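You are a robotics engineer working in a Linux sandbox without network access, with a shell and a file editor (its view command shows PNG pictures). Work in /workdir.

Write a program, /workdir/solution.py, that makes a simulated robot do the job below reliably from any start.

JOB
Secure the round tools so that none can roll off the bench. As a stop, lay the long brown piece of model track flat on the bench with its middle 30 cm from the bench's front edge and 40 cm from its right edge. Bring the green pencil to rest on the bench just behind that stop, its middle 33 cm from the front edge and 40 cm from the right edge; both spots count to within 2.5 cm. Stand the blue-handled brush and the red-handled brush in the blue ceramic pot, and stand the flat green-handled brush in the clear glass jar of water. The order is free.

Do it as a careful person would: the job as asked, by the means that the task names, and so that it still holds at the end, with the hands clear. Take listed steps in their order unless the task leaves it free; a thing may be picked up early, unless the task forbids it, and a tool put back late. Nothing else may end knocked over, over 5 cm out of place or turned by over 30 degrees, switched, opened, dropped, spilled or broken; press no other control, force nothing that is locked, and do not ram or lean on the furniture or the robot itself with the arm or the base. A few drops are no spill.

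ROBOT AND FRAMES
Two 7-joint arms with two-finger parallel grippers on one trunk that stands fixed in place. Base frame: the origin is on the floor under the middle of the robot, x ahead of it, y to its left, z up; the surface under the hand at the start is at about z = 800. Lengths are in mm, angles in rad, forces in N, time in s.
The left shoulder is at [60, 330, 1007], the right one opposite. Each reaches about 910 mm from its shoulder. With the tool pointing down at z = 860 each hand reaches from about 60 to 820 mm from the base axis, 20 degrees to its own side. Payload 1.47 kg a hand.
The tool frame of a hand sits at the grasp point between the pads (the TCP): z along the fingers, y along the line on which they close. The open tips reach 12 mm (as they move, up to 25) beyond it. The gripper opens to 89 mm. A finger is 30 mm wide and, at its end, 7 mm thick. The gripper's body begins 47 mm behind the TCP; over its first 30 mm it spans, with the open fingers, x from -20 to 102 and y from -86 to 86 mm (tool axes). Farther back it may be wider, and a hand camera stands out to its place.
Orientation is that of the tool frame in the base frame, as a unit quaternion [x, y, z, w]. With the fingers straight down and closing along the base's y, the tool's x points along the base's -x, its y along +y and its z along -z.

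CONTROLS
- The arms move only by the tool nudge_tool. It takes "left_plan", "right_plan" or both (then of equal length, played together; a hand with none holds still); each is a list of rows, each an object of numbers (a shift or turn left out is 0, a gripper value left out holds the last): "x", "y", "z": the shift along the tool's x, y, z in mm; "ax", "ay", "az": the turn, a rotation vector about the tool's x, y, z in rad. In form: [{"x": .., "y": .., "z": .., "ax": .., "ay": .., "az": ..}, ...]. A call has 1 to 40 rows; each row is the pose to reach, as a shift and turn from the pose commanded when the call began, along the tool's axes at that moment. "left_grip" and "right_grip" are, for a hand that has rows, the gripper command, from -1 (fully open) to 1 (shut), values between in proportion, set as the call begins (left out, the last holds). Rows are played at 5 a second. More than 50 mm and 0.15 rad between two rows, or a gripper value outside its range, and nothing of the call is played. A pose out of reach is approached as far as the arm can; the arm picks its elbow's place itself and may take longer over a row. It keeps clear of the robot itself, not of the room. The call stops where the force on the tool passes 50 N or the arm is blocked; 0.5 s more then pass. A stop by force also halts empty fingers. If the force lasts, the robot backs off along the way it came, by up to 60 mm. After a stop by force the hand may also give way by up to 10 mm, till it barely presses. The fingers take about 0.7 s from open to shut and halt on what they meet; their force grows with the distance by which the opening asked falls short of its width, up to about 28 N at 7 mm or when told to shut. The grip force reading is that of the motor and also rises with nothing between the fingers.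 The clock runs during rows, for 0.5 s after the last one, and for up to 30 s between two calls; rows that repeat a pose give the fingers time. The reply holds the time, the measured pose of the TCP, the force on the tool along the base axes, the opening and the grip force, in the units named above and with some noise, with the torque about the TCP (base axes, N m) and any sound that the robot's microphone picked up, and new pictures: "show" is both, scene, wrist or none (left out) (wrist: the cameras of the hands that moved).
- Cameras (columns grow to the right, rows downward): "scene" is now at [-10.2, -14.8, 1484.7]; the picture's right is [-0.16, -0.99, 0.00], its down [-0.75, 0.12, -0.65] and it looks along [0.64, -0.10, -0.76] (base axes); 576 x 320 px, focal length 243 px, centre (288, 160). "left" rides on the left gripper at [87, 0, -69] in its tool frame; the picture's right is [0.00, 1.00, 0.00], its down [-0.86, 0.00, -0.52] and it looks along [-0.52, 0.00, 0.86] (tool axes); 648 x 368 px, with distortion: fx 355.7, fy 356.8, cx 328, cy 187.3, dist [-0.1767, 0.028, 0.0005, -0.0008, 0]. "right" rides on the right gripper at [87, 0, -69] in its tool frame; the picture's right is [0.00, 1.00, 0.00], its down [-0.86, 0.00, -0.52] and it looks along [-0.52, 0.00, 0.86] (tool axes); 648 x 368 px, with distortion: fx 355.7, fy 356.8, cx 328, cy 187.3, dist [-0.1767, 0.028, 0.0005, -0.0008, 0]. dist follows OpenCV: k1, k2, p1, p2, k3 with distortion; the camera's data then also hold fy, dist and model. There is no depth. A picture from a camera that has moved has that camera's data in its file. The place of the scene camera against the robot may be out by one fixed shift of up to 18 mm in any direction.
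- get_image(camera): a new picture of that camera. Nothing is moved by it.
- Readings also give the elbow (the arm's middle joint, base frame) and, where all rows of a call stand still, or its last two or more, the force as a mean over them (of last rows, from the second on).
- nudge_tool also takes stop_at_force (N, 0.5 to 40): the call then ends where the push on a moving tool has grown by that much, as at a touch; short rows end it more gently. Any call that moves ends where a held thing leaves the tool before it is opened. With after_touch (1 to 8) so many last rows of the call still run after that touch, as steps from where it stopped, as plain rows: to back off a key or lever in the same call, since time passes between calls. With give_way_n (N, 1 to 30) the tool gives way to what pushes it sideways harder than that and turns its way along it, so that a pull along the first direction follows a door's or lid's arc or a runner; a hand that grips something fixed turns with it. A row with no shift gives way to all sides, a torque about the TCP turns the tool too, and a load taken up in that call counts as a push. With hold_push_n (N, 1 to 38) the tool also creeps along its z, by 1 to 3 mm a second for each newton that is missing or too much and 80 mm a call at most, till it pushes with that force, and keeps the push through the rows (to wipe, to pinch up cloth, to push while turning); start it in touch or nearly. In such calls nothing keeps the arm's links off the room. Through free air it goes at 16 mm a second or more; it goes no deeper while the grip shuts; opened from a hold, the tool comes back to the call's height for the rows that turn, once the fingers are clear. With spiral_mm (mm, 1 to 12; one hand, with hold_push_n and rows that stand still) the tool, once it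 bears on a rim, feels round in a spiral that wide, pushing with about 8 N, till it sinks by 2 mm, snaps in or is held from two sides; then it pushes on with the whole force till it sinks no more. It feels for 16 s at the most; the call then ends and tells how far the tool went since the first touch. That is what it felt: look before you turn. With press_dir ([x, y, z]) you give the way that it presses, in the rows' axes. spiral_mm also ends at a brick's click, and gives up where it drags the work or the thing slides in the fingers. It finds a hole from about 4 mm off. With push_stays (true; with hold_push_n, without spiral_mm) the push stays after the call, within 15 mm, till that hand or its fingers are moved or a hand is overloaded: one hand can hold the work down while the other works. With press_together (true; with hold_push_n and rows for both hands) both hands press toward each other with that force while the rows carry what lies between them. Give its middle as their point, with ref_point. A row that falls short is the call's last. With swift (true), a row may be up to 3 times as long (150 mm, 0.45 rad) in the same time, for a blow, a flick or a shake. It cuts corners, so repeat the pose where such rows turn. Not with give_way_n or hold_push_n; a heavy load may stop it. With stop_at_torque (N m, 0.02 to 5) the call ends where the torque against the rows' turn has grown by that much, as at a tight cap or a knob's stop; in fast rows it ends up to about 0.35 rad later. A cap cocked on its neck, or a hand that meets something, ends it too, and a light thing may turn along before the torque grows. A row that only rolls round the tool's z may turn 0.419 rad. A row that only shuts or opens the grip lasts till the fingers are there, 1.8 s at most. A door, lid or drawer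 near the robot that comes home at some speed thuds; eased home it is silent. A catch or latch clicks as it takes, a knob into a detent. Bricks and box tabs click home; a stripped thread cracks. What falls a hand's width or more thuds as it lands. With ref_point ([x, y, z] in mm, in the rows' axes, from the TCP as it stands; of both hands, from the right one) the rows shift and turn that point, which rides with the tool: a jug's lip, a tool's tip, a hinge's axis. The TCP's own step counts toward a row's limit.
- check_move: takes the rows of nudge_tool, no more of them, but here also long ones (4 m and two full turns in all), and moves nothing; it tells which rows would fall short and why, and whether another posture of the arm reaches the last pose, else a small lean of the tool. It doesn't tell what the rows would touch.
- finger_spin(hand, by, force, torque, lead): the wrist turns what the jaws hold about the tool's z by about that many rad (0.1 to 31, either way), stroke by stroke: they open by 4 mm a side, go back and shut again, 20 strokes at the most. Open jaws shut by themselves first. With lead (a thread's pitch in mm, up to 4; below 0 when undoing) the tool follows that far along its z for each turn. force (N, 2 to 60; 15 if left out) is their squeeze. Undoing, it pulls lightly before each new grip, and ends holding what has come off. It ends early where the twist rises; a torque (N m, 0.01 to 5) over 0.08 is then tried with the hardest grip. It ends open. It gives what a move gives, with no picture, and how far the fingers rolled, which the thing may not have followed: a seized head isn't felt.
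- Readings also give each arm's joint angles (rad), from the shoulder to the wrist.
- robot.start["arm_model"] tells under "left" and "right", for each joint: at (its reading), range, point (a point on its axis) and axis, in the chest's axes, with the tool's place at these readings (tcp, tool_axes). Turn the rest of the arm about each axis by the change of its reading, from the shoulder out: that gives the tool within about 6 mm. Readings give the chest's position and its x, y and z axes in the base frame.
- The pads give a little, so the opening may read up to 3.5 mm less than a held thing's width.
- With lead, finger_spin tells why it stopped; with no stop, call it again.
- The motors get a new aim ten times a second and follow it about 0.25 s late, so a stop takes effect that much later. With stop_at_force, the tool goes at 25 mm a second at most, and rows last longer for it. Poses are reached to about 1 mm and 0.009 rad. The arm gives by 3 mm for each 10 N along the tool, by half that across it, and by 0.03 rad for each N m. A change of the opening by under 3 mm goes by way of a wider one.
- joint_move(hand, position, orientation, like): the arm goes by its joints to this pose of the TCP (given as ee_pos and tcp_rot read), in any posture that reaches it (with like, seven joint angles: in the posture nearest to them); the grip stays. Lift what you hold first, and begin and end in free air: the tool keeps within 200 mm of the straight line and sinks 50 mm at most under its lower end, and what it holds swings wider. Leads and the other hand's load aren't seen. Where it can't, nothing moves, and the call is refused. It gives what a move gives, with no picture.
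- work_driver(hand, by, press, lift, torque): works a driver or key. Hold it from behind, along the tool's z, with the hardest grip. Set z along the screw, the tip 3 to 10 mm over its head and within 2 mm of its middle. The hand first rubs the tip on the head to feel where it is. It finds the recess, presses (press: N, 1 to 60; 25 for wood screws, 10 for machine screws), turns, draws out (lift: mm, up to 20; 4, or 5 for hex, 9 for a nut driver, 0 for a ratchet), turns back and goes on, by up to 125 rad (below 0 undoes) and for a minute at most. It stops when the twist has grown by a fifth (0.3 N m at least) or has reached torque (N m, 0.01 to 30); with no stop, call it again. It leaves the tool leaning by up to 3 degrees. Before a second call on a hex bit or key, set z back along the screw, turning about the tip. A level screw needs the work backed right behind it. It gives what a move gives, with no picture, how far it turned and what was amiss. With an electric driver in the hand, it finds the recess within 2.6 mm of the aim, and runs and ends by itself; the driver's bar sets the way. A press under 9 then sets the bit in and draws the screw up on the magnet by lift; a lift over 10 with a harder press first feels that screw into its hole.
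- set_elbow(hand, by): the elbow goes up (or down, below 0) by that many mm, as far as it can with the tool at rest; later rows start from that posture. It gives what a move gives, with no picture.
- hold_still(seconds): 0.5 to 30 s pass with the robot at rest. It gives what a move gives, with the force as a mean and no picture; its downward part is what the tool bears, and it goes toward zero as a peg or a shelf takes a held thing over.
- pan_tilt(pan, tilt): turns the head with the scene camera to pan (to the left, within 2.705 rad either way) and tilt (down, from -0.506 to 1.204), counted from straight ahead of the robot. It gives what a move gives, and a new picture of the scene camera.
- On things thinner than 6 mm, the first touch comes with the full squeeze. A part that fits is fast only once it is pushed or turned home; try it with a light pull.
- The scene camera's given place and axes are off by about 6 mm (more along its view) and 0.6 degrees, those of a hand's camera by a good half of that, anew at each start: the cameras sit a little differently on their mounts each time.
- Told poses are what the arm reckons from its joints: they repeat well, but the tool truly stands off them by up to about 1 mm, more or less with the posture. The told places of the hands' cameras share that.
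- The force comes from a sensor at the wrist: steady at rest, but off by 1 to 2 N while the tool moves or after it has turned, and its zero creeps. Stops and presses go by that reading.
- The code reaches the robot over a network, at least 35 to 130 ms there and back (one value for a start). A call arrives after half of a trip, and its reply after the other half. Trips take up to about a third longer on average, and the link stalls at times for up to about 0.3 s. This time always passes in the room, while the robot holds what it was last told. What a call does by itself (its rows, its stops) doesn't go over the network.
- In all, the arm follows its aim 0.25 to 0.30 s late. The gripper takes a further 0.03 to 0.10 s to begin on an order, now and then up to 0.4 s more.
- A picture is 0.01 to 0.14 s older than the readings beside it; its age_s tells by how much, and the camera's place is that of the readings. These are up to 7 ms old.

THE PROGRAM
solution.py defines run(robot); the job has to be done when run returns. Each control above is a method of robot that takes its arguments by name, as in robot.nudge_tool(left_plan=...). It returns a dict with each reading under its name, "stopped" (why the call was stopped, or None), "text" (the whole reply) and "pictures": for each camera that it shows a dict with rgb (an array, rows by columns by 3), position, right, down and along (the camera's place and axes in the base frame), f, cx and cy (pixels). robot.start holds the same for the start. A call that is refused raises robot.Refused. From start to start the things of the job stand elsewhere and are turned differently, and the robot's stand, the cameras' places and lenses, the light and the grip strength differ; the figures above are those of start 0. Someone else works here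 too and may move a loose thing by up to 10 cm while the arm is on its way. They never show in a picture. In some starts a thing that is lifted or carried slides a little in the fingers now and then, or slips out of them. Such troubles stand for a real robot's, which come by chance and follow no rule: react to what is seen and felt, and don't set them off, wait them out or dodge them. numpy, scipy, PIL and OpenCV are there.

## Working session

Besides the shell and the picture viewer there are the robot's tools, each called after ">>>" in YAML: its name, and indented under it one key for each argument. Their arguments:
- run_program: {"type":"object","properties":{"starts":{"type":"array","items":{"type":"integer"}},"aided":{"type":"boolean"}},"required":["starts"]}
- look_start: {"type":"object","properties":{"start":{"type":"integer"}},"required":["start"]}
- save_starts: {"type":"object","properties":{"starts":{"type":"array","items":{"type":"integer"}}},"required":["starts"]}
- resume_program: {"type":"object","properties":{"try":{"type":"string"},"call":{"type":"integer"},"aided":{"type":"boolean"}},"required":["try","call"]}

Start 0 reads:
t: 0.0
left_ee_pos: [374.6, 111.3, 1150.7]
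left_tcp_rot: [0.001, 1.0, 0.0, 0.0]
left_force: [0.0, 0.0, 0.0]
left_wrist_torque: [0.0, 0.0, 0.0]
left_grip_width: 88.9
left_gripper_force: 0.0
left_joint angles: [0.925, -0.293, -0.253, 1.801, -0.073, 1.625, -2.464]
left_elbow: [48.9, 367.0, 1302.0]
right_ee_pos: [361.6, -150.1, 1183.1]
right_tcp_rot: [0.0, 1.0, 0.0, 0.0]
right_force: [0.0, 0.0, 0.0]
right_wrist_torque: [0.0, 0.0, 0.0]
right_grip_width: 88.9
right_gripper_force: 0.0
right_joint angles: [1.145, -0.398, -0.431, 1.759, -0.164, 1.745, -2.428]
right_elbow: [50.9, -402.0, 1296.1]
chest position: [-0.1, -0.1, 1007.1]
chest axes: [[1.0, -0.0002, 0.0], [0.0002, 1.0, 0.0], [0.0, 0.0, 1.0]]
head pan, tilt: [-0.161, 0.864]
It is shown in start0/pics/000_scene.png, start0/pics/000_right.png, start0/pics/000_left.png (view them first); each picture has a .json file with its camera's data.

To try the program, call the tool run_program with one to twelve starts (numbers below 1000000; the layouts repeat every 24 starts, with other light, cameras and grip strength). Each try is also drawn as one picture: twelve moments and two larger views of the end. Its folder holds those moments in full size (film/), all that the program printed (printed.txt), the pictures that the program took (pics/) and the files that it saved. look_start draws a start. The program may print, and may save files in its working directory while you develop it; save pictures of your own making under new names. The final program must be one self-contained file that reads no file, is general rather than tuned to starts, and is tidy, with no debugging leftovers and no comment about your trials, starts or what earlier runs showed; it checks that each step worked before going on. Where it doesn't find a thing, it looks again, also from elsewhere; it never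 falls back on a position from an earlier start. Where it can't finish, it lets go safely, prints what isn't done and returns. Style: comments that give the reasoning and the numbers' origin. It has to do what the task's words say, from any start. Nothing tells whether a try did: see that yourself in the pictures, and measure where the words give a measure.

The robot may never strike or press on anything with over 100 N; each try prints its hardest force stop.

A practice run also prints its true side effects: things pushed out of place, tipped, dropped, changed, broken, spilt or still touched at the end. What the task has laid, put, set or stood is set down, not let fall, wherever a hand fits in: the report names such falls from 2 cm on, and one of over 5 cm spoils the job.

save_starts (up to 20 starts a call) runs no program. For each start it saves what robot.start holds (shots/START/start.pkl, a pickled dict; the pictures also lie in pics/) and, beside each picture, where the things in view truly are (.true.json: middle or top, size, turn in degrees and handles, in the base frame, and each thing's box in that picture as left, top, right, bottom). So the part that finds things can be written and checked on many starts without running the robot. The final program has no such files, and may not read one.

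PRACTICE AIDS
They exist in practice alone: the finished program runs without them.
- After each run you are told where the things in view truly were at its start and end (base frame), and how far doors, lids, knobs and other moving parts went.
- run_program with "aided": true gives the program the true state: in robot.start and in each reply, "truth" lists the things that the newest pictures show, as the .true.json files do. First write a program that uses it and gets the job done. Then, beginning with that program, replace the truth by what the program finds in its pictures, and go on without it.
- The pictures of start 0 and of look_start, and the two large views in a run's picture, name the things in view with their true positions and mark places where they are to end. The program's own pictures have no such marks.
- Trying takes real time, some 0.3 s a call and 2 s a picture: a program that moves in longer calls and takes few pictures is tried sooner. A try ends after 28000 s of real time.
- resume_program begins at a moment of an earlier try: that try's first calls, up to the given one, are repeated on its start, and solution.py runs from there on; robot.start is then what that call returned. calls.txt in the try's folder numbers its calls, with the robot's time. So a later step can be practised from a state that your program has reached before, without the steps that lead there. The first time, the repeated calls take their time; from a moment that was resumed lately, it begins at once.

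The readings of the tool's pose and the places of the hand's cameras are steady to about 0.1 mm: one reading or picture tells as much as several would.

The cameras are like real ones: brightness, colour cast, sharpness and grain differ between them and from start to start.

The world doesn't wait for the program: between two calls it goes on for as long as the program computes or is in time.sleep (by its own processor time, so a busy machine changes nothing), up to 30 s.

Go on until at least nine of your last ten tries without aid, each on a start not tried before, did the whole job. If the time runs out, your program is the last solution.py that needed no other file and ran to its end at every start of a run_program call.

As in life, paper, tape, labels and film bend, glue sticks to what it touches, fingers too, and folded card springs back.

```bash
cd /workdir; ls -laR . | head -50; cat start0/pics/*.json; nproc; free -g; python3 -c "import numpy, scipy, cv2, PIL; print(numpy.__version__, scipy.__version__, cv2.__version__, PIL.__version__)"; pip list 2>/dev/null
```

```text
.:
total 16
drwxr-xr-x  4 agent agent 4096 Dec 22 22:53 .
drwxr-xr-x 22 root  root  4096 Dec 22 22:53 ..
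drwxr-xr-x  2 agent agent 4096 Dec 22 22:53 pics
drwxr-xr-x  3 agent agent 4096 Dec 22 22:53 start0

./pics:
total 8
drwxr-xr-x 2 agent agent 4096 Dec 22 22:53 .
drwxr-xr-x 4 agent agent 4096 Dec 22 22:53 ..

./start0:
total 12
drwxr-xr-x 3 agent agent 4096 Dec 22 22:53 .
drwxr-xr-x 4 agent agent 4096 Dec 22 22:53 ..
drwxr-xr-x 2 agent agent 4096 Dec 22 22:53 pics

./start0/pics:
total 900
drwxr-xr-x 2 agent agent   4096 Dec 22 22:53 .
drwxr-xr-x 3 agent agent   4096 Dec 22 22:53 ..
-rw-r--r-- 1 agent agent    271 Jan  1  1970 000_left.json
-rw-r--r-- 1 agent agent 291717 Jan  1  1970 000_left.png
-rw-r--r-- 1 agent agent    273 Jan  1  1970 000_right.json
-rw-r--r-- 1 agent agent 280030 Jan  1  1970 000_right.png
-rw-r--r-- 1 agent agent    195 Jan  1  1970 000_scene.json
-rw-r--r-- 1 agent agent 322741 Jan  1  1970 000_scene.png
{"position": [287.5, 111.1, 1220.1], "right": [0.0005, 1.0, 0.0024], "down": [0.8564, -0.0017, 0.5165], "along": [0.5165, 0.0018, -0.8564], "f": 355.7, "cx": 328.0, "cy": 187.3, "fy": 356.8, "dist": [-0.1767, 0.028, 0.0005, -0.0008, 0], "model": "radial", "age_s": 0.042}{"position": [275.0, -149.1, 1253.1], "right": [-0.0004, 1.0, 0.0015], "down": [0.8564, -0.0005, 0.5164], "along": [0.5164, 0.0015, -0.8564], "f": 355.7, "cx": 328.0, "cy": 187.3, "fy": 356.8, "dist": [-0.1767, 0.028, 0.0005, -0.0008, 0], "model": "radial", "age_s": 0.038}{"position": [-10.2, -14.8, 1484.7], "right": [-0.1595, -0.9872, 0.0], "down": [-0.7503, 0.1212, -0.6499], "along": [0.6416, -0.1036, -0.76], "f": 242.8, "cx": 288.0, "cy": 160.0, "age_s": 0.046}2
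               total        used        free      shared  buff/cache   available
Mem:               3           0           3           0           0           3
Swap:              0           0           0
2.3.5 1.16.1 4.12.0 12.3.0
```

View /workdir/start0/pics/000_scene.png

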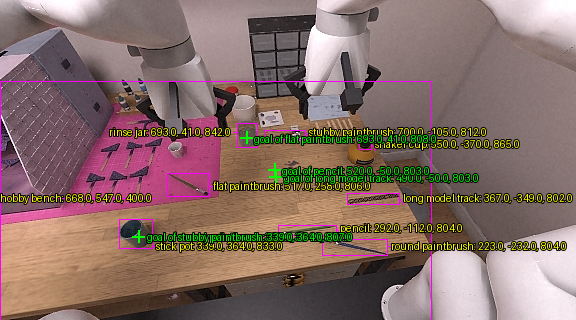

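View /workdir/start0/pics/000_right.png

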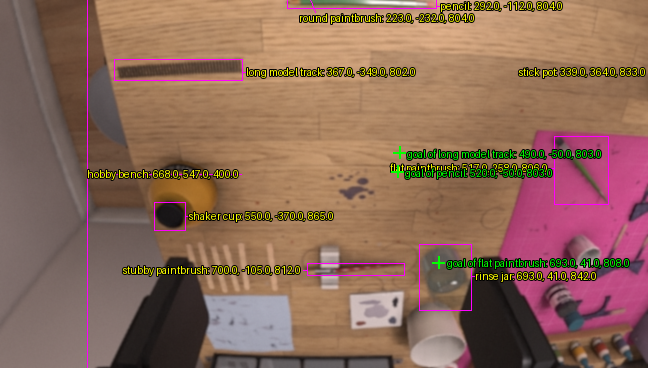

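View /workdir/start0/pics/000_left.png

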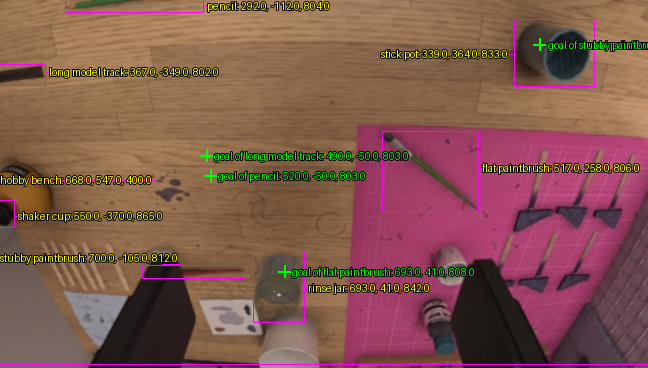

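>>> save_starts:
  starts: [0,1,2,3,4,5,6,7,8,9,10,11]

```text
shots/0: start.pkl, pics/000_scene.true.json, pics/000_right.true.json, pics/000_left.true.json
shots/1: start.pkl, pics/000_scene.true.json, pics/000_right.true.json, pics/000_left.true.json
shots/2: start.pkl, pics/000_scene.true.json, pics/000_right.true.json, pics/000_left.true.json
shots/3: start.pkl, pics/000_scene.true.json, pics/000_right.true.json, pics/000_left.true.json
shots/4: start.pkl, pics/000_scene.true.json, pics/000_right.true.json, pics/000_left.true.json
shots/5: start.pkl, pics/000_scene.true.json, pics/000_right.true.json, pics/000_left.true.json
shots/6: start.pkl, pics/000_scene.true.json, pics/000_right.true.json, pics/000_left.true.json
shots/7: start.pkl, pics/000_scene.true.json, pics/000_right.true.json, pics/000_left.true.json
shots/8: start.pkl, pics/000_scene.true.json, pics/000_right.true.json, pics/000_left.true.json
shots/9: start.pkl, pics/000_scene.true.json, pics/000_right.true.json, pics/000_left.true.json
shots/10: start.pkl, pics/000_scene.true.json, pics/000_right.true.json, pics/000_left.true.json
shots/11: start.pkl, pics/000_scene.true.json, pics/000_right.true.json, pics/000_left.true.json
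```

>>> look_start:
  start: 1

```text
t: 0.0
left_ee_pos: [360.1, 153.9, 1158.9]
left_tcp_rot: [0.0, 1.0, 0.0, 0.0]
left_force: [0.0, 0.0, 0.0]
left_wrist_torque: [0.0, 0.0, 0.0]
left_grip_width: 89.0
left_gripper_force: 0.1
left_joint angles: [1.332, -0.489, -0.552, 1.861, -0.251, 1.702, -2.342]
left_elbow: [63.9, 432.1, 1287.1]
right_ee_pos: [365.1, -142.4, 1179.7]
right_tcp_rot: [0.001, 1.0, 0.001, -0.001]
right_force: [0.0, 0.0, 0.0]
right_wrist_torque: [0.0, 0.0, 0.0]
right_grip_width: 89.0
right_gripper_force: 0.1
right_joint angles: [1.054, -0.363, -0.37, 1.756, -0.127, 1.724, -2.452]
right_elbow: [47.9, -390.0, 1298.1]
chest position: [-0.2, 0.1, 1007.1]
chest axes: [[1.0, -0.0002, 0.0], [0.0002, 1.0, 0.0], [0.0, 0.0, 1.0]]
head pan, tilt: [-0.22, 0.991]
pictures: runs/002_start1/pics/000_scene.png, runs/002_start1/pics/000_right.png, runs/002_start1/pics/000_left.png
```

```bash
cd /workdir; cat shots/0/pics/000_scene.true.json; echo; python3 -c "
import pickle
s=pickle.load(open('shots/0/start.pkl','rb'))
for k,v in s.items():
    if k=='pictures':
        for c,p in v.items(): print(c,{a:(b if a!='rgb' else b.shape) for a,b in p.items()})
    else: print(k,repr(v))
"
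```

```text
{"time_s": 0.0, "things": [{"name": "long model track", "centre": [367.0, -349.0, 802.0], "size": [174.0, 16.0, 4.0], "yaw": -90.0, "tilt": 0, "foot_top_z": [800.0, 804.0], "box": [347, 193, 399, 204]}, {"name": "hobby bench", "centre": [668.0, 547.0, 400.0], "size": [1995.0, 956.0, 800.0], "yaw": -90.0, "tilt": 0, "foot_top_z": [0.0, 800.0], "box": [0, 81, 431, 320]}, {"name": "pencil", "centre": [292.0, -112.0, 804.0], "size": [172.0, 8.0, 8.0], "yaw": -90.0, "tilt": 0, "foot_top_z": [800.0, 808.0], "box": [278, 225, 336, 235]}, {"name": "round paintbrush", "centre": [223.0, -232.0, 804.0], "size": [180.0, 8.0, 8.0], "yaw": 68.0, "tilt": 1, "foot_top_z": [798.0, 809.0], "box": [322, 239, 387, 255]}, {"name": "stick pot", "centre": [339.0, 364.0, 833.0], "size": [58.0, 57.0, 65.0], "yaw": 9.0, "tilt": 0, "foot_top_z": [800.0, 865.0], "box": [119, 219, 152, 248]}, {"name": "stubby paintbrush", "centre": [700.0, -105.0, 812.0], "size": [170.0, 9.0, 9.0], "yaw": -90.0, "tilt": 7, "foot_top_z": [797.0, 827.0], "box": [264, 130, 305, 139]}, {"name": "flat paintbrush", "centre": [517.0, 258.0, 806.0], "size": [190.0, 12.0, 10.0], "yaw": -128.0, "tilt": 1, "foot_top_z": [800.0, 813.0], "box": [167, 173, 209, 196]}, {"name": "rinse jar", "centre": [693.0, 41.0, 842.0], "size": [70.0, 70.0, 84.0], "yaw": 81.0, "tilt": 0, "foot_top_z": [800.0, 884.0], "box": [237, 123, 257, 147]}, {"name": "shaker cup", "centre": [550.0, -370.0, 865.0], "moves": "slides", "axis": [0.0, 0.0, -1.0], "now": -0.0, "shut_open": [0.0, 4.0], "box": [359, 139, 371, 149]}]}
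stopped None
text 't: 0.0\nleft_ee_pos: [374.6, 111.3, 1150.7]\nleft_tcp_rot: [0.001, 1.0, 0.0, 0.0]\nleft_force: [0.0, 0.0, 0.0]\nleft_wrist_torque: [0.0, 0.0, 0.0]\nleft_grip_width: 88.9\nleft_gripper_force: 0.0\nleft_joint angles: [0.925, -0.293, -0.253, 1.801, -0.073, 1.625, -2.464]\nleft_elbow: [48.9, 367.0, 1302.0]\nright_ee_pos: [361.6, -150.1, 1183.1]\nright_tcp_rot: [0.0, 1.0, 0.0, 0.0]\nright_force: [0.0, 0.0, 0.0]\nright_wrist_torque: [0.0, 0.0, 0.0]\nright_grip_width: 88.9\nright_gripper_force: 0.0\nright_joint angles: [1.145, -0.398, -0.431, 1.759, -0.164, 1.745, -2.428]\nright_elbow: [50.9, -402.0, 1296.1]\nchest position: [-0.1, -0.1, 1007.1]\nchest axes: [[1.0, -0.0002, 0.0], [0.0002, 1.0, 0.0], [0.0, 0.0, 1.0]]\nhead pan, tilt: [-0.161, 0.864]'
t 0.0
left_ee_pos [374.6, 111.3, 1150.7]
left_tcp_rot [0.001, 1.0, 0.0, 0.0]
left_force [0.0, 0.0, 0.0]
left_wrist_torque [0.0, 0.0, 0.0]
left_grip_width 88.9
left_gripper_force 0.0
left_joint angles [0.925, -0.293, -0.253, 1.801, -0.073, 1.625, -2.464]
left_elbow [48.9, 367.0, 1302.0]
right_ee_pos [361.6, -150.1, 1183.1]
right_tcp_rot [0.0, 1.0, 0.0, 0.0]
right_force [0.0, 0.0, 0.0]
right_wrist_torque [0.0, 0.0, 0.0]
right_grip_width 88.9
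right_gripper_force 0.0
right_joint angles [1.145, -0.398, -0.431, 1.759, -0.164, 1.745, -2.428]
right_elbow [50.9, -402.0, 1296.1]
chest position [-0.1, -0.1, 1007.1]
chest axes [[1.0, -0.0002, 0.0], [0.0002, 1.0, 0.0], [0.0, 0.0, 1.0]]
head pan, tilt [-0.161, 0.864]
scene {'position': array([ -10.2,  -14.8, 1484.7]), 'right': array([-0.1595, -0.9872,  0.    ]), 'down': array([-0.7503,  0.1212, -0.6499]), 'along': array([ 0.6416, -0.1036, -0.76  ]), 'f': 242.8, 'cx': 288.0, 'cy': 160.0, 'age_s': 0.046, 'rgb': (320, 576, 3)}
right {'position': array([ 275. , -149.1, 1253.1]), 'right': array([-4.0e-04,  1.0e+00,  1.5e-03]), 'down': array([ 8.564e-01, -5.000e-04,  5.164e-01]), 'along': array([ 0.5164,  0.0015, -0.8564]), 'f': 355.7, 'cx': 328.0, 'cy': 187.3, 'fy': 356.8, 'dist': array([-0.1767,  0.028 ,  0.0005, -0.0008,  0.    ]), 'model': 'radial', 'age_s': 0.038, 'rgb': (368, 648, 3)}
left {'position': array([ 287.5,  111.1, 1220.1]), 'right': array([5.0e-04, 1.0e+00, 2.4e-03]), 'down': array([ 0.8564, -0.0017,  0.5165]), 'along': array([ 0.5165,  0.0018, -0.8564]), 'f': 355.7, 'cx': 328.0, 'cy': 187.3, 'fy': 356.8, 'dist': array([-0.1767,  0.028 ,  0.0005, -0.0008,  0.    ]), 'model': 'radial', 'age_s': 0.042, 'rgb': (368, 648, 3)}
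arm_model {'left': {'at': [0.9259, -0.29287, -0.25377, 1.80205, -0.07243, 1.6242, -2.46388], 'range': [[-3.05433, 3.05433], [-2.02458, 2.05949], [-3.05433, 3.05433], [-0.05236, 3.15905], [-3.05433, 3.05433], [-1.65806, 3.10669], [-3.05433, 3.05433]], 'point': [[60.0, 330.0, 0.0], [60.0, 330.0, 0.0], [9.1, 397.6, 280.5], [48.9, 366.6, 295.2], [315.6, 158.9, 390.4], [315.6, 158.9, 390.4], [374.7, 111.2, 293.4]], 'axis': [[0.0, 0.0, -1.0], [0.7991, 0.6012, 0.0], [0.1736, -0.2307, -0.9574], [0.629, 0.774, -0.0725], [-0.7774, 0.6268, -0.0526], [0.6277, 0.7785, -0.0002], [0.0006, -0.0003, 1.0]], 'slides': [False, False, False, False, False, False, False], 'tcp': [374.6, 111.3, 143.6], 'tool_axes': [[-1.0, 0.0009, 0.0006], [0.0009, 1.0, 0.0003], [-0.0006, 0.0003, -1.0]]}, 'right': {'at': [1.14476, -0.39741, -0.43145, 1.75912, -0.16493, 1.74515, -2.42688], 'range': [[-3.05433, 3.05433], [-2.02458, 2.05949], [-3.05433, 3.05433], [-0.05236, 3.15905], [-3.05433, 3.05433], [-1.65806, 3.10669], [-3.05433, 3.05433]], 'point': [[60.0, -330.0, 0.0], [60.0, -330.0, 0.0], [13.2, -433.3, 270.2], [51.3, -402.3, 288.6], [304.5, -199.5, 423.0], [304.5, -199.5, 423.0], [361.9, -149.7, 326.0]], 'axis': [[0.0, 0.0, 1.0], [-0.9106, 0.4132, 0.0], [-0.1599, -0.3524, 0.9221], [-0.6678, 0.7265, 0.1618], [0.744, 0.6455, 0.1726], [-0.6553, 0.7553, 0.0001], [-0.0008, -0.0005, -1.0]], 'slides': [False, False, False, False, False, False, False], 'tcp': [361.7, -149.8, 176.2], 'tool_axes': [[-1.0, 0.0001, 0.0008], [0.0001, 1.0, -0.0005], [-0.0008, -0.0005, -1.0]]}}
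```

View /workdir/runs/002_start1/pics/000_scene.png

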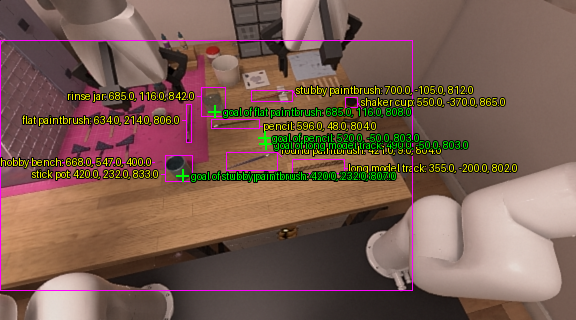

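```bash
cd /workdir; mkdir -p dev; cat > dev/tab.py <<'E'
import json,glob,pickle,sys,os
S=sorted(int(d) for d in os.listdir('shots'))
T={}
for s in S:
    d={}
    for f in glob.glob(f'shots/{s}/pics/*.true.json'):
        for t in json.load(open(f))['things']: d[t['name']]=t
    T[s]=d
names=sorted({n for d in T.values() for n in d})
for n in names:
    print(n)
    for s in S:
        t=T[s].get(n)
        if t: print('  ',s,{k:v for k,v in t.items() if k not in('name','box')})
for s in S:
    p=pickle.load(open(f'shots/{s}/start.pkl','rb'))
    print(s,p['left_ee_pos'],p['right_ee_pos'],p['chest position'],p['head pan, tilt'],p['pictures']['scene']['f'],p['pictures']['left']['f'],p['pictures']['right']['f'],p['pictures']['left']['dist'],p['pictures']['left']['cx'])
E
python3 dev/tab.py
python3 -c "
import cv2,numpy as np
ims=[cv2.imread(f'shots/{s}/pics/000_scene.png') for s in range(12)]
cv2.imwrite('dev/m.png',np.vstack([np.hstack(ims[i:i+3]) for i in range(0,12,3)]))
"
```

```text
brush rest
   3 {'centre': [700.0, -150.0, 810.0], 'size': [30.0, 85.0, 20.0], 'yaw': -90.0, 'tilt': 0, 'foot_top_z': [800.0, 820.0]}
   5 {'centre': [700.0, -200.0, 810.0], 'size': [30.0, 85.0, 20.0], 'yaw': -90.0, 'tilt': 0, 'foot_top_z': [800.0, 820.0]}
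   7 {'centre': [700.0, -150.0, 810.0], 'size': [30.0, 85.0, 20.0], 'yaw': -90.0, 'tilt': 0, 'foot_top_z': [800.0, 820.0]}
craft stick
   3 {'centre': [710.0, -369.0, 801.0], 'size': [114.0, 10.0, 2.0], 'yaw': -1.0, 'tilt': 0, 'foot_top_z': [800.0, 802.0]}
   7 {'centre': [714.0, -323.0, 801.0], 'size': [114.0, 10.0, 2.0], 'yaw': 2.0, 'tilt': 0, 'foot_top_z': [800.0, 802.0]}
flat paintbrush
   0 {'centre': [517.0, 258.0, 806.0], 'size': [190.0, 12.0, 10.0], 'yaw': -128.0, 'tilt': 1, 'foot_top_z': [800.0, 813.0]}
   1 {'centre': [634.0, 214.0, 806.0], 'size': [190.0, 12.0, 10.0], 'yaw': 178.0, 'tilt': 1, 'foot_top_z': [800.0, 813.0]}
   2 {'centre': [711.0, 193.0, 806.0], 'size': [190.0, 12.0, 10.0], 'yaw': -8.0, 'tilt': 1, 'foot_top_z': [800.0, 813.0]}
   3 {'centre': [533.0, 259.0, 806.0], 'size': [190.0, 12.0, 10.0], 'yaw': 26.0, 'tilt': 1, 'foot_top_z': [800.0, 813.0]}
   4 {'centre': [658.0, 355.0, 806.0], 'size': [190.0, 12.0, 10.0], 'yaw': -4.0, 'tilt': 1, 'foot_top_z': [800.0, 813.0]}
   5 {'centre': [541.0, 126.0, 806.0], 'size': [190.0, 12.0, 10.0], 'yaw': 177.0, 'tilt': 1, 'foot_top_z': [800.0, 813.0]}
   6 {'centre': [690.0, 235.0, 806.0], 'size': [190.0, 12.0, 10.0], 'yaw': 13.0, 'tilt': 1, 'foot_top_z': [800.0, 813.0]}
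   7 {'centre': [501.0, 216.0, 806.0], 'size': [190.0, 12.0, 10.0], 'yaw': 126.0, 'tilt': 1, 'foot_top_z': [800.0, 813.0]}
   8 {'centre': [494.0, 272.0, 806.0], 'size': [190.0, 12.0, 10.0], 'yaw': 77.0, 'tilt': 1, 'foot_top_z': [800.0, 813.0]}
   9 {'centre': [564.0, 164.0, 806.0], 'size': [190.0, 12.0, 10.0], 'yaw': 3.0, 'tilt': 1, 'foot_top_z': [800.0, 813.0]}
   10 {'centre': [481.0, 292.0, 806.0], 'size': [190.0, 12.0, 10.0], 'yaw': 85.0, 'tilt': 1, 'foot_top_z': [800.0, 813.0]}
   11 {'centre': [579.0, 287.0, 806.0], 'size': [190.0, 12.0, 10.0], 'yaw': -106.0, 'tilt': 1, 'foot_top_z': [800.0, 813.0]}
hobby bench
   0 {'centre': [668.0, 547.0, 400.0], 'size': [1995.0, 956.0, 800.0], 'yaw': -90.0, 'tilt': 0, 'foot_top_z': [0.0, 800.0]}
   1 {'centre': [668.0, 547.0, 400.0], 'size': [1995.0, 956.0, 800.0], 'yaw': -90.0, 'tilt': 0, 'foot_top_z': [0.0, 800.0]}
   2 {'centre': [718.0, 547.0, 400.0], 'size': [1995.0, 956.0, 800.0], 'yaw': -90.0, 'tilt': 0, 'foot_top_z': [0.0, 800.0]}
   3 {'centre': [668.0, 547.0, 400.0], 'size': [1995.0, 956.0, 800.0], 'yaw': -90.0, 'tilt': 0, 'foot_top_z': [0.0, 800.0]}
   4 {'centre': [668.0, 547.0, 400.0], 'size': [1995.0, 956.0, 800.0], 'yaw': -90.0, 'tilt': 0, 'foot_top_z': [0.0, 800.0]}
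   5 {'centre': [668.0, 497.0, 400.0], 'size': [1995.0, 956.0, 800.0], 'yaw': -90.0, 'tilt': 0, 'foot_top_z': [0.0, 800.0]}
   6 {'centre': [668.0, 547.0, 400.0], 'size': [1995.0, 956.0, 800.0], 'yaw': -90.0, 'tilt': 0, 'foot_top_z': [0.0, 800.0]}
   7 {'centre': [668.0, 547.0, 400.0], 'size': [1995.0, 956.0, 800.0], 'yaw': -90.0, 'tilt': 0, 'foot_top_z': [0.0, 800.0]}
   8 {'centre': [668.0, 597.0, 400.0], 'size': [1995.0, 956.0, 800.0], 'yaw': -90.0, 'tilt': 0, 'foot_top_z': [0.0, 800.0]}
   9 {'centre': [668.0, 547.0, 400.0], 'size': [1995.0, 956.0, 800.0], 'yaw': -90.0, 'tilt': 0, 'foot_top_z': [0.0, 800.0]}
   10 {'centre': [668.0, 597.0, 400.0], 'size': [1995.0, 956.0, 800.0], 'yaw': -90.0, 'tilt': 0, 'foot_top_z': [0.0, 800.0]}
   11 {'centre': [668.0, 547.0, 400.0], 'size': [1995.0, 956.0, 800.0], 'yaw': -90.0, 'tilt': 0, 'foot_top_z': [0.0, 800.0]}
left-hand brick wing wall
   8 {'centre': [545.0, 476.0, 806.0], 'size': [56.0, 136.0, 9.0], 'yaw': -87.0, 'tilt': 0, 'foot_top_z': [802.0, 811.0]}
long model track
   0 {'centre': [367.0, -349.0, 802.0], 'size': [174.0, 16.0, 4.0], 'yaw': -90.0, 'tilt': 0, 'foot_top_z': [800.0, 804.0]}
   1 {'centre': [355.0, -200.0, 802.0], 'size': [174.0, 16.0, 4.0], 'yaw': -90.0, 'tilt': 0, 'foot_top_z': [800.0, 804.0]}
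   2 {'centre': [445.0, -144.0, 802.0], 'size': [174.0, 16.0, 4.0], 'yaw': -90.0, 'tilt': 0, 'foot_top_z': [800.0, 804.0]}
   3 {'centre': [360.0, -383.0, 802.0], 'size': [174.0, 16.0, 4.0], 'yaw': -90.0, 'tilt': 0, 'foot_top_z': [800.0, 804.0]}
   4 {'centre': [406.0, -154.0, 802.0], 'size': [174.0, 16.0, 4.0], 'yaw': -90.0, 'tilt': 0, 'foot_top_z': [800.0, 804.0]}
   5 {'centre': [356.0, -309.0, 802.0], 'size': [174.0, 16.0, 4.0], 'yaw': -90.0, 'tilt': 0, 'foot_top_z': [800.0, 804.0]}
   6 {'centre': [357.0, -101.0, 802.0], 'size': [174.0, 16.0, 4.0], 'yaw': -90.0, 'tilt': 0, 'foot_top_z': [800.0, 804.0]}
   7 {'centre': [374.0, -129.0, 802.0], 'size': [174.0, 16.0, 4.0], 'yaw': -90.0, 'tilt': 0, 'foot_top_z': [800.0, 804.0]}
   8 {'centre': [351.0, -336.0, 802.0], 'size': [174.0, 16.0, 4.0], 'yaw': -90.0, 'tilt': 0, 'foot_top_z': [800.0, 804.0]}
   9 {'centre': [392.0, -382.0, 802.0], 'size': [174.0, 16.0, 4.0], 'yaw': -90.0, 'tilt': 0, 'foot_top_z': [800.0, 804.0]}
   10 {'centre': [399.0, -117.0, 802.0], 'size': [174.0, 16.0, 4.0], 'yaw': -90.0, 'tilt': 0, 'foot_top_z': [800.0, 804.0]}
   11 {'centre': [414.0, -260.0, 802.0], 'size': [174.0, 16.0, 4.0], 'yaw': -90.0, 'tilt': 0, 'foot_top_z': [800.0, 804.0]}
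mixing cup
   8 {'centre': [665.0, 355.0, 823.0], 'size': [48.0, 47.0, 42.0], 'yaw': -90.0, 'tilt': 0, 'foot_top_z': [802.0, 844.0]}
paint shaker
   3 {'centre': [550.0, -370.0, 828.0], 'size': [100.0, 100.0, 56.0], 'yaw': -90.0, 'tilt': 0, 'foot_top_z': [800.0, 856.0]}
   4 {'centre': [550.0, -370.0, 828.0], 'size': [100.0, 100.0, 56.0], 'yaw': -90.0, 'tilt': 0, 'foot_top_z': [800.0, 856.0]}
   5 {'centre': [550.0, -420.0, 828.0], 'size': [100.0, 100.0, 56.0], 'yaw': -90.0, 'tilt': 0, 'foot_top_z': [800.0, 856.0]}
   7 {'centre': [550.0, -370.0, 828.0], 'size': [100.0, 100.0, 56.0], 'yaw': -90.0, 'tilt': 0, 'foot_top_z': [800.0, 856.0]}
   8 {'centre': [550.0, -320.0, 828.0], 'size': [100.0, 100.0, 56.0], 'yaw': -90.0, 'tilt': 0, 'foot_top_z': [800.0, 856.0]}
   11 {'centre': [550.0, -370.0, 828.0], 'size': [100.0, 100.0, 56.0], 'yaw': -90.0, 'tilt': 0, 'foot_top_z': [800.0, 856.0]}
pencil
   0 {'centre': [292.0, -112.0, 804.0], 'size': [172.0, 8.0, 8.0], 'yaw': -90.0, 'tilt': 0, 'foot_top_z': [800.0, 808.0]}
   1 {'centre': [596.0, 48.0, 804.0], 'size': [172.0, 8.0, 8.0], 'yaw': -90.0, 'tilt': 0, 'foot_top_z': [800.0, 808.0]}
   2 {'centre': [251.0, -88.0, 804.0], 'size': [172.0, 8.0, 8.0], 'yaw': -90.0, 'tilt': 0, 'foot_top_z': [800.0, 808.0]}
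   3 {'centre': [303.0, -139.0, 804.0], 'size': [172.0, 8.0, 8.0], 'yaw': -90.0, 'tilt': 0, 'foot_top_z': [800.0, 808.0]}
   4 {'centre': [263.0, 36.0, 804.0], 'size': [172.0, 8.0, 8.0], 'yaw': -90.0, 'tilt': 0, 'foot_top_z': [800.0, 808.0]}
   5 {'centre': [262.0, -36.0, 804.0], 'size': [172.0, 8.0, 8.0], 'yaw': -90.0, 'tilt': 0, 'foot_top_z': [800.0, 808.0]}
   6 {'centre': [273.0, -6.0, 804.0], 'size': [172.0, 8.0, 8.0], 'yaw': -90.0, 'tilt': 0, 'foot_top_z': [800.0, 808.0]}
   7 {'centre': [435.0, -132.0, 804.0], 'size': [172.0, 8.0, 8.0], 'yaw': -90.0, 'tilt': 0, 'foot_top_z': [800.0, 808.0]}
   8 {'centre': [332.0, -13.0, 804.0], 'size': [172.0, 8.0, 8.0], 'yaw': -90.0, 'tilt': 0, 'foot_top_z': [800.0, 808.0]}
   9 {'centre': [473.0, -79.0, 804.0], 'size': [172.0, 8.0, 8.0], 'yaw': -90.0, 'tilt': 0, 'foot_top_z': [800.0, 808.0]}
   10 {'centre': [240.0, -62.0, 804.0], 'size': [172.0, 8.0, 8.0], 'yaw': -90.0, 'tilt': 0, 'foot_top_z': [800.0, 808.0]}
   11 {'centre': [586.0, 30.0, 804.0], 'size': [172.0, 8.0, 8.0], 'yaw': -90.0, 'tilt': 0, 'foot_top_z': [800.0, 808.0]}
rinse jar
   0 {'centre': [693.0, 41.0, 842.0], 'size': [70.0, 70.0, 84.0], 'yaw': 81.0, 'tilt': 0, 'foot_top_z': [800.0, 884.0]}
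   1 {'centre': [685.0, 116.0, 842.0], 'size': [70.0, 70.0, 84.0], 'yaw': 124.0, 'tilt': 0, 'foot_top_z': [800.0, 884.0]}
   2 {'centre': [606.0, 98.0, 842.0], 'size': [70.0, 70.0, 84.0], 'yaw': -67.0, 'tilt': 0, 'foot_top_z': [800.0, 884.0]}
   3 {'centre': [582.0, 114.0, 842.0], 'size': [70.0, 70.0, 84.0], 'yaw': -23.0, 'tilt': 0, 'foot_top_z': [800.0, 884.0]}
   4 {'centre': [704.0, 90.0, 842.0], 'size': [70.0, 70.0, 84.0], 'yaw': -7.0, 'tilt': 0, 'foot_top_z': [800.0, 884.0]}
   5 {'centre': [682.0, 33.0, 842.0], 'size': [70.0, 70.0, 84.0], 'yaw': -47.0, 'tilt': 0, 'foot_top_z': [800.0, 884.0]}
   6 {'centre': [736.0, 99.0, 842.0], 'size': [70.0, 70.0, 84.0], 'yaw': -56.0, 'tilt': 0, 'foot_top_z': [800.0, 884.0]}
   7 {'centre': [713.0, 104.0, 842.0], 'size': [70.0, 70.0, 84.0], 'yaw': -81.0, 'tilt': 0, 'foot_top_z': [800.0, 884.0]}
   8 {'centre': [703.0, 110.0, 842.0], 'size': [70.0, 70.0, 84.0], 'yaw': 145.0, 'tilt': 0, 'foot_top_z': [800.0, 884.0]}
   9 {'centre': [572.0, 87.0, 842.0], 'size': [70.0, 70.0, 84.0], 'yaw': -81.0, 'tilt': 0, 'foot_top_z': [800.0, 884.0]}
   10 {'centre': [673.0, 129.0, 842.0], 'size': [70.0, 70.0, 84.0], 'yaw': 113.0, 'tilt': 0, 'foot_top_z': [800.0, 884.0]}
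   11 {'centre': [717.0, 104.0, 842.0], 'size': [70.0, 70.0, 84.0], 'yaw': 36.0, 'tilt': 0, 'foot_top_z': [800.0, 884.0]}
round paintbrush
   0 {'centre': [223.0, -232.0, 804.0], 'size': [180.0, 8.0, 8.0], 'yaw': 68.0, 'tilt': 1, 'foot_top_z': [798.0, 809.0]}
   1 {'centre': [421.0, 9.0, 804.0], 'size': [180.0, 8.0, 8.0], 'yaw': -81.0, 'tilt': 1, 'foot_top_z': [798.0, 809.0]}
   2 {'centre': [363.0, 22.0, 804.0], 'size': [180.0, 8.0, 8.0], 'yaw': -35.0, 'tilt': 1, 'foot_top_z': [798.0, 809.0]}
   3 {'centre': [458.0, -291.0, 804.0], 'size': [180.0, 8.0, 8.0], 'yaw': 106.0, 'tilt': 1, 'foot_top_z': [798.0, 809.0]}
   4 {'centre': [271.0, -294.0, 804.0], 'size': [180.0, 8.0, 8.0], 'yaw': 1.0, 'tilt': 1, 'foot_top_z': [798.0, 809.0]}
   5 {'centre': [285.0, -313.0, 804.0], 'size': [180.0, 8.0, 8.0], 'yaw': -74.0, 'tilt': 1, 'foot_top_z': [798.0, 809.0]}
   6 {'centre': [246.0, -184.0, 804.0], 'size': [180.0, 8.0, 8.0], 'yaw': -93.0, 'tilt': 1, 'foot_top_z': [798.0, 809.0]}
   7 {'centre': [605.0, -21.0, 804.0], 'size': [180.0, 8.0, 8.0], 'yaw': 116.0, 'tilt': 1, 'foot_top_z': [798.0, 809.0]}
   8 {'centre': [325.0, -183.0, 804.0], 'size': [180.0, 8.0, 8.0], 'yaw': -25.0, 'tilt': 1, 'foot_top_z': [798.0, 809.0]}
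   9 {'centre': [224.0, -231.0, 804.0], 'size': [180.0, 8.0, 8.0], 'yaw': 82.0, 'tilt': 1, 'foot_top_z': [798.0, 809.0]}
   10 {'centre': [462.0, -264.0, 804.0], 'size': [180.0, 8.0, 8.0], 'yaw': 96.0, 'tilt': 1, 'foot_top_z': [798.0, 809.0]}
   11 {'centre': [396.0, -48.0, 804.0], 'size': [180.0, 8.0, 8.0], 'yaw': -73.0, 'tilt': 1, 'foot_top_z': [798.0, 809.0]}
shaker cup
   0 {'centre': [550.0, -370.0, 865.0], 'moves': 'slides', 'axis': [0.0, 0.0, -1.0], 'now': -0.0, 'shut_open': [0.0, 4.0]}
   1 {'centre': [550.0, -370.0, 865.0], 'moves': 'slides', 'axis': [0.0, 0.0, -1.0], 'now': -0.0, 'shut_open': [0.0, 4.0]}
   3 {'centre': [550.0, -370.0, 865.0], 'moves': 'slides', 'axis': [0.0, 0.0, -1.0], 'now': -0.0, 'shut_open': [0.0, 4.0]}
   4 {'centre': [550.0, -370.0, 865.0], 'moves': 'slides', 'axis': [0.0, 0.0, -1.0], 'now': -0.0, 'shut_open': [0.0, 4.0]}
   5 {'centre': [550.0, -420.0, 865.0], 'moves': 'slides', 'axis': [0.0, 0.0, -1.0], 'now': -0.0, 'shut_open': [0.0, 4.0]}
   6 {'centre': [550.0, -370.0, 865.0], 'moves': 'slides', 'axis': [0.0, 0.0, -1.0], 'now': -0.0, 'shut_open': [0.0, 4.0]}
   7 {'centre': [550.0, -370.0, 865.0], 'moves': 'slides', 'axis': [0.0, 0.0, -1.0], 'now': -0.0, 'shut_open': [0.0, 4.0]}
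   8 {'centre': [550.0, -320.0, 865.0], 'moves': 'slides', 'axis': [0.0, 0.0, -1.0], 'now': -0.0, 'shut_open': [0.0, 4.0]}
   9 {'centre': [550.0, -370.0, 865.0], 'moves': 'slides', 'axis': [0.0, 0.0, -1.0], 'now': -0.0, 'shut_open': [0.0, 4.0]}
   10 {'centre': [550.0, -320.0, 865.0], 'moves': 'slides', 'axis': [0.0, 0.0, -1.0], 'now': -0.0, 'shut_open': [0.0, 4.0]}
   11 {'centre': [550.0, -370.0, 865.0], 'moves': 'slides', 'axis': [0.0, 0.0, -1.0], 'now': -0.0, 'shut_open': [0.0, 4.0]}
stick pot
   0 {'centre': [339.0, 364.0, 833.0], 'size': [58.0, 57.0, 65.0], 'yaw': 9.0, 'tilt': 0, 'foot_top_z': [800.0, 865.0]}
   1 {'centre': [420.0, 232.0, 833.0], 'size': [58.0, 57.0, 65.0], 'yaw': -167.0, 'tilt': 0, 'foot_top_z': [800.0, 865.0]}
   2 {'centre': [282.0, 337.0, 833.0], 'size': [58.0, 57.0, 65.0], 'yaw': -60.0, 'tilt': 0, 'foot_top_z': [800.0, 865.0]}
   3 {'centre': [354.0, 404.0, 833.0], 'size': [58.0, 57.0, 65.0], 'yaw': -37.0, 'tilt': 0, 'foot_top_z': [800.0, 865.0]}
   4 {'centre': [409.0, 144.0, 833.0], 'size': [58.0, 57.0, 65.0], 'yaw': 3.0, 'tilt': 0, 'foot_top_z': [800.0, 865.0]}
   5 {'centre': [256.0, 351.0, 833.0], 'size': [58.0, 57.0, 65.0], 'yaw': -65.0, 'tilt': 0, 'foot_top_z': [800.0, 865.0]}
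   6 {'centre': [318.0, 306.0, 833.0], 'size': [58.0, 57.0, 65.0], 'yaw': -23.0, 'tilt': 0, 'foot_top_z': [800.0, 865.0]}
   7 {'centre': [221.0, 46.0, 833.0], 'size': [58.0, 57.0, 65.0], 'yaw': -54.0, 'tilt': 0, 'foot_top_z': [800.0, 865.0]}
   8 {'centre': [339.0, 295.0, 833.0], 'size': [58.0, 57.0, 65.0], 'yaw': 150.0, 'tilt': 0, 'foot_top_z': [800.0, 865.0]}
   9 {'centre': [354.0, 354.0, 833.0], 'size': [58.0, 57.0, 65.0], 'yaw': 58.0, 'tilt': 0, 'foot_top_z': [800.0, 865.0]}
   10 {'centre': [310.0, 486.0, 833.0], 'size': [58.0, 57.0, 65.0], 'yaw': -126.0, 'tilt': 0, 'foot_top_z': [800.0, 865.0]}
   11 {'centre': [404.0, 302.0, 833.0], 'size': [58.0, 57.0, 65.0], 'yaw': 12.0, 'tilt': 0, 'foot_top_z': [800.0, 865.0]}
stirring stick
   3 {'centre': [710.0, -250.0, 801.0], 'size': [114.0, 10.0, 2.0], 'yaw': 0.0, 'tilt': 0, 'foot_top_z': [800.0, 802.0]}
   5 {'centre': [710.0, -300.0, 801.0], 'size': [114.0, 10.0, 2.0], 'yaw': 0.0, 'tilt': 0, 'foot_top_z': [800.0, 802.0]}
   7 {'centre': [710.0, -250.0, 801.0], 'size': [114.0, 10.0, 2.0], 'yaw': 0.0, 'tilt': 0, 'foot_top_z': [800.0, 802.0]}
stubby paintbrush
   0 {'centre': [700.0, -105.0, 812.0], 'size': [170.0, 9.0, 9.0], 'yaw': -90.0, 'tilt': 7, 'foot_top_z': [797.0, 827.0]}
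   1 {'centre': [700.0, -105.0, 812.0], 'size': [170.0, 9.0, 9.0], 'yaw': -90.0, 'tilt': 7, 'foot_top_z': [797.0, 827.0]}
   2 {'centre': [750.0, -105.0, 812.0], 'size': [170.0, 9.0, 9.0], 'yaw': -90.0, 'tilt': 7, 'foot_top_z': [797.0, 827.0]}
   3 {'centre': [700.0, -105.0, 812.0], 'size': [170.0, 9.0, 9.0], 'yaw': -90.0, 'tilt': 7, 'foot_top_z': [797.0, 827.0]}
   4 {'centre': [700.0, -105.0, 812.0], 'size': [170.0, 9.0, 9.0], 'yaw': -90.0, 'tilt': 7, 'foot_top_z': [797.0, 827.0]}
   5 {'centre': [700.0, -155.0, 812.0], 'size': [170.0, 9.0, 9.0], 'yaw': -90.0, 'tilt': 7, 'foot_top_z': [797.0, 827.0]}
   6 {'centre': [700.0, -105.0, 812.0], 'size': [170.0, 9.0, 9.0], 'yaw': -90.0, 'tilt': 7, 'foot_top_z': [797.0, 827.0]}
   7 {'centre': [700.0, -105.0, 812.0], 'size': [170.0, 9.0, 9.0], 'yaw': -90.0, 'tilt': 7, 'foot_top_z': [797.0, 827.0]}
   8 {'centre': [700.0, -55.0, 812.0], 'size': [170.0, 9.0, 9.0], 'yaw': -90.0, 'tilt': 7, 'foot_top_z': [797.0, 827.0]}
   9 {'centre': [700.0, -105.0, 812.0], 'size': [170.0, 9.0, 9.0], 'yaw': -90.0, 'tilt': 7, 'foot_top_z': [797.0, 827.0]}
   10 {'centre': [700.0, -55.0, 812.0], 'size': [170.0, 9.0, 9.0], 'yaw': -90.0, 'tilt': 7, 'foot_top_z': [797.0, 827.0]}
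   11 {'centre': [700.0, -105.0, 812.0], 'size': [170.0, 9.0, 9.0], 'yaw': -90.0, 'tilt': 7, 'foot_top_z': [797.0, 827.0]}
0 [374.6, 111.3, 1150.7] [361.6, -150.1, 1183.1] [-0.1, -0.1, 1007.1] [-0.161, 0.864] 242.8 355.7 355.7 [-0.1767  0.028   0.0005 -0.0008  0.    ] 328.0
1 [360.1, 153.9, 1158.9] [365.1, -142.4, 1179.7] [-0.2, 0.1, 1007.1] [-0.22, 0.991] 235.2 355.7 355.7 [-0.1767  0.028   0.0005 -0.0008  0.    ] 328.0
2 [336.2, 200.9, 1153.6] [369.4, -129.4, 1171.3] [-0.0, 0.1, 1007.0] [0.0, 0.887] 217.7 355.7 355.7 [-0.1767  0.028   0.0005 -0.0008  0.    ] 328.0
3 [369.5, 130.1, 1124.5] [404.3, -225.0, 1097.0] [0.0, 0.1, 1007.0] [0.077, 1.025] 240.3 355.7 355.7 [-0.1767  0.028   0.0005 -0.0008  0.    ] 328.0
4 [359.4, 155.8, 1153.3] [367.6, -134.9, 1115.2] [0.2, 0.1, 1007.0] [-0.154, 0.974] 223.1 355.7 355.7 [-0.1767  0.028   0.0005 -0.0008  0.    ] 328.0
5 [370.9, 124.4, 1137.3] [381.7, -261.2, 1105.1] [-0.0, 0.1, 1007.1] [-0.147, 0.909] 260.4 355.7 355.7 [-0.1767  0.028   0.0005 -0.0008  0.    ] 328.0
6 [366.0, 139.2, 1158.4] [357.2, -160.2, 1185.9] [-0.0, 0.1, 1006.8] [-0.215, 0.958] 219.0 355.7 355.7 [-0.1767  0.028   0.0005 -0.0008  0.    ] 328.0
7 [364.3, 143.1, 1152.8] [400.8, -230.9, 1101.2] [0.1, -0.0, 1006.9] [-0.319, 1.045] 249.3 355.7 355.7 [-0.1767  0.028   0.0005 -0.0008  0.    ] 328.0
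8 [401.8, 230.0, 1104.1] [369.3, -128.6, 1152.0] [0.1, 0.1, 1006.9] [-0.026, 1.005] 207.1 355.7 355.7 [-0.1767  0.028   0.0005 -0.0008  0.    ] 328.0
9 [365.7, 139.7, 1166.9] [358.1, -159.1, 1194.8] [0.1, 0.0, 1006.9] [-0.087, 0.939] 210.1 355.7 355.7 [-0.1767  0.028   0.0005 -0.0008  0.    ] 328.0
10 [348.8, 178.0, 1176.2] [377.2, -105.6, 1197.4] [-0.0, -0.0, 1007.1] [0.211, 0.864] 193.9 355.7 355.7 [-0.1767  0.028   0.0005 -0.0008  0.    ] 328.0
11 [357.4, 158.8, 1122.3] [358.7, -157.2, 1124.2] [0.3, 0.3, 1007.1] [-0.176, 0.771] 240.6 355.7 355.7 [-0.1767  0.028   0.0005 -0.0008  0.    ] 328.0
```

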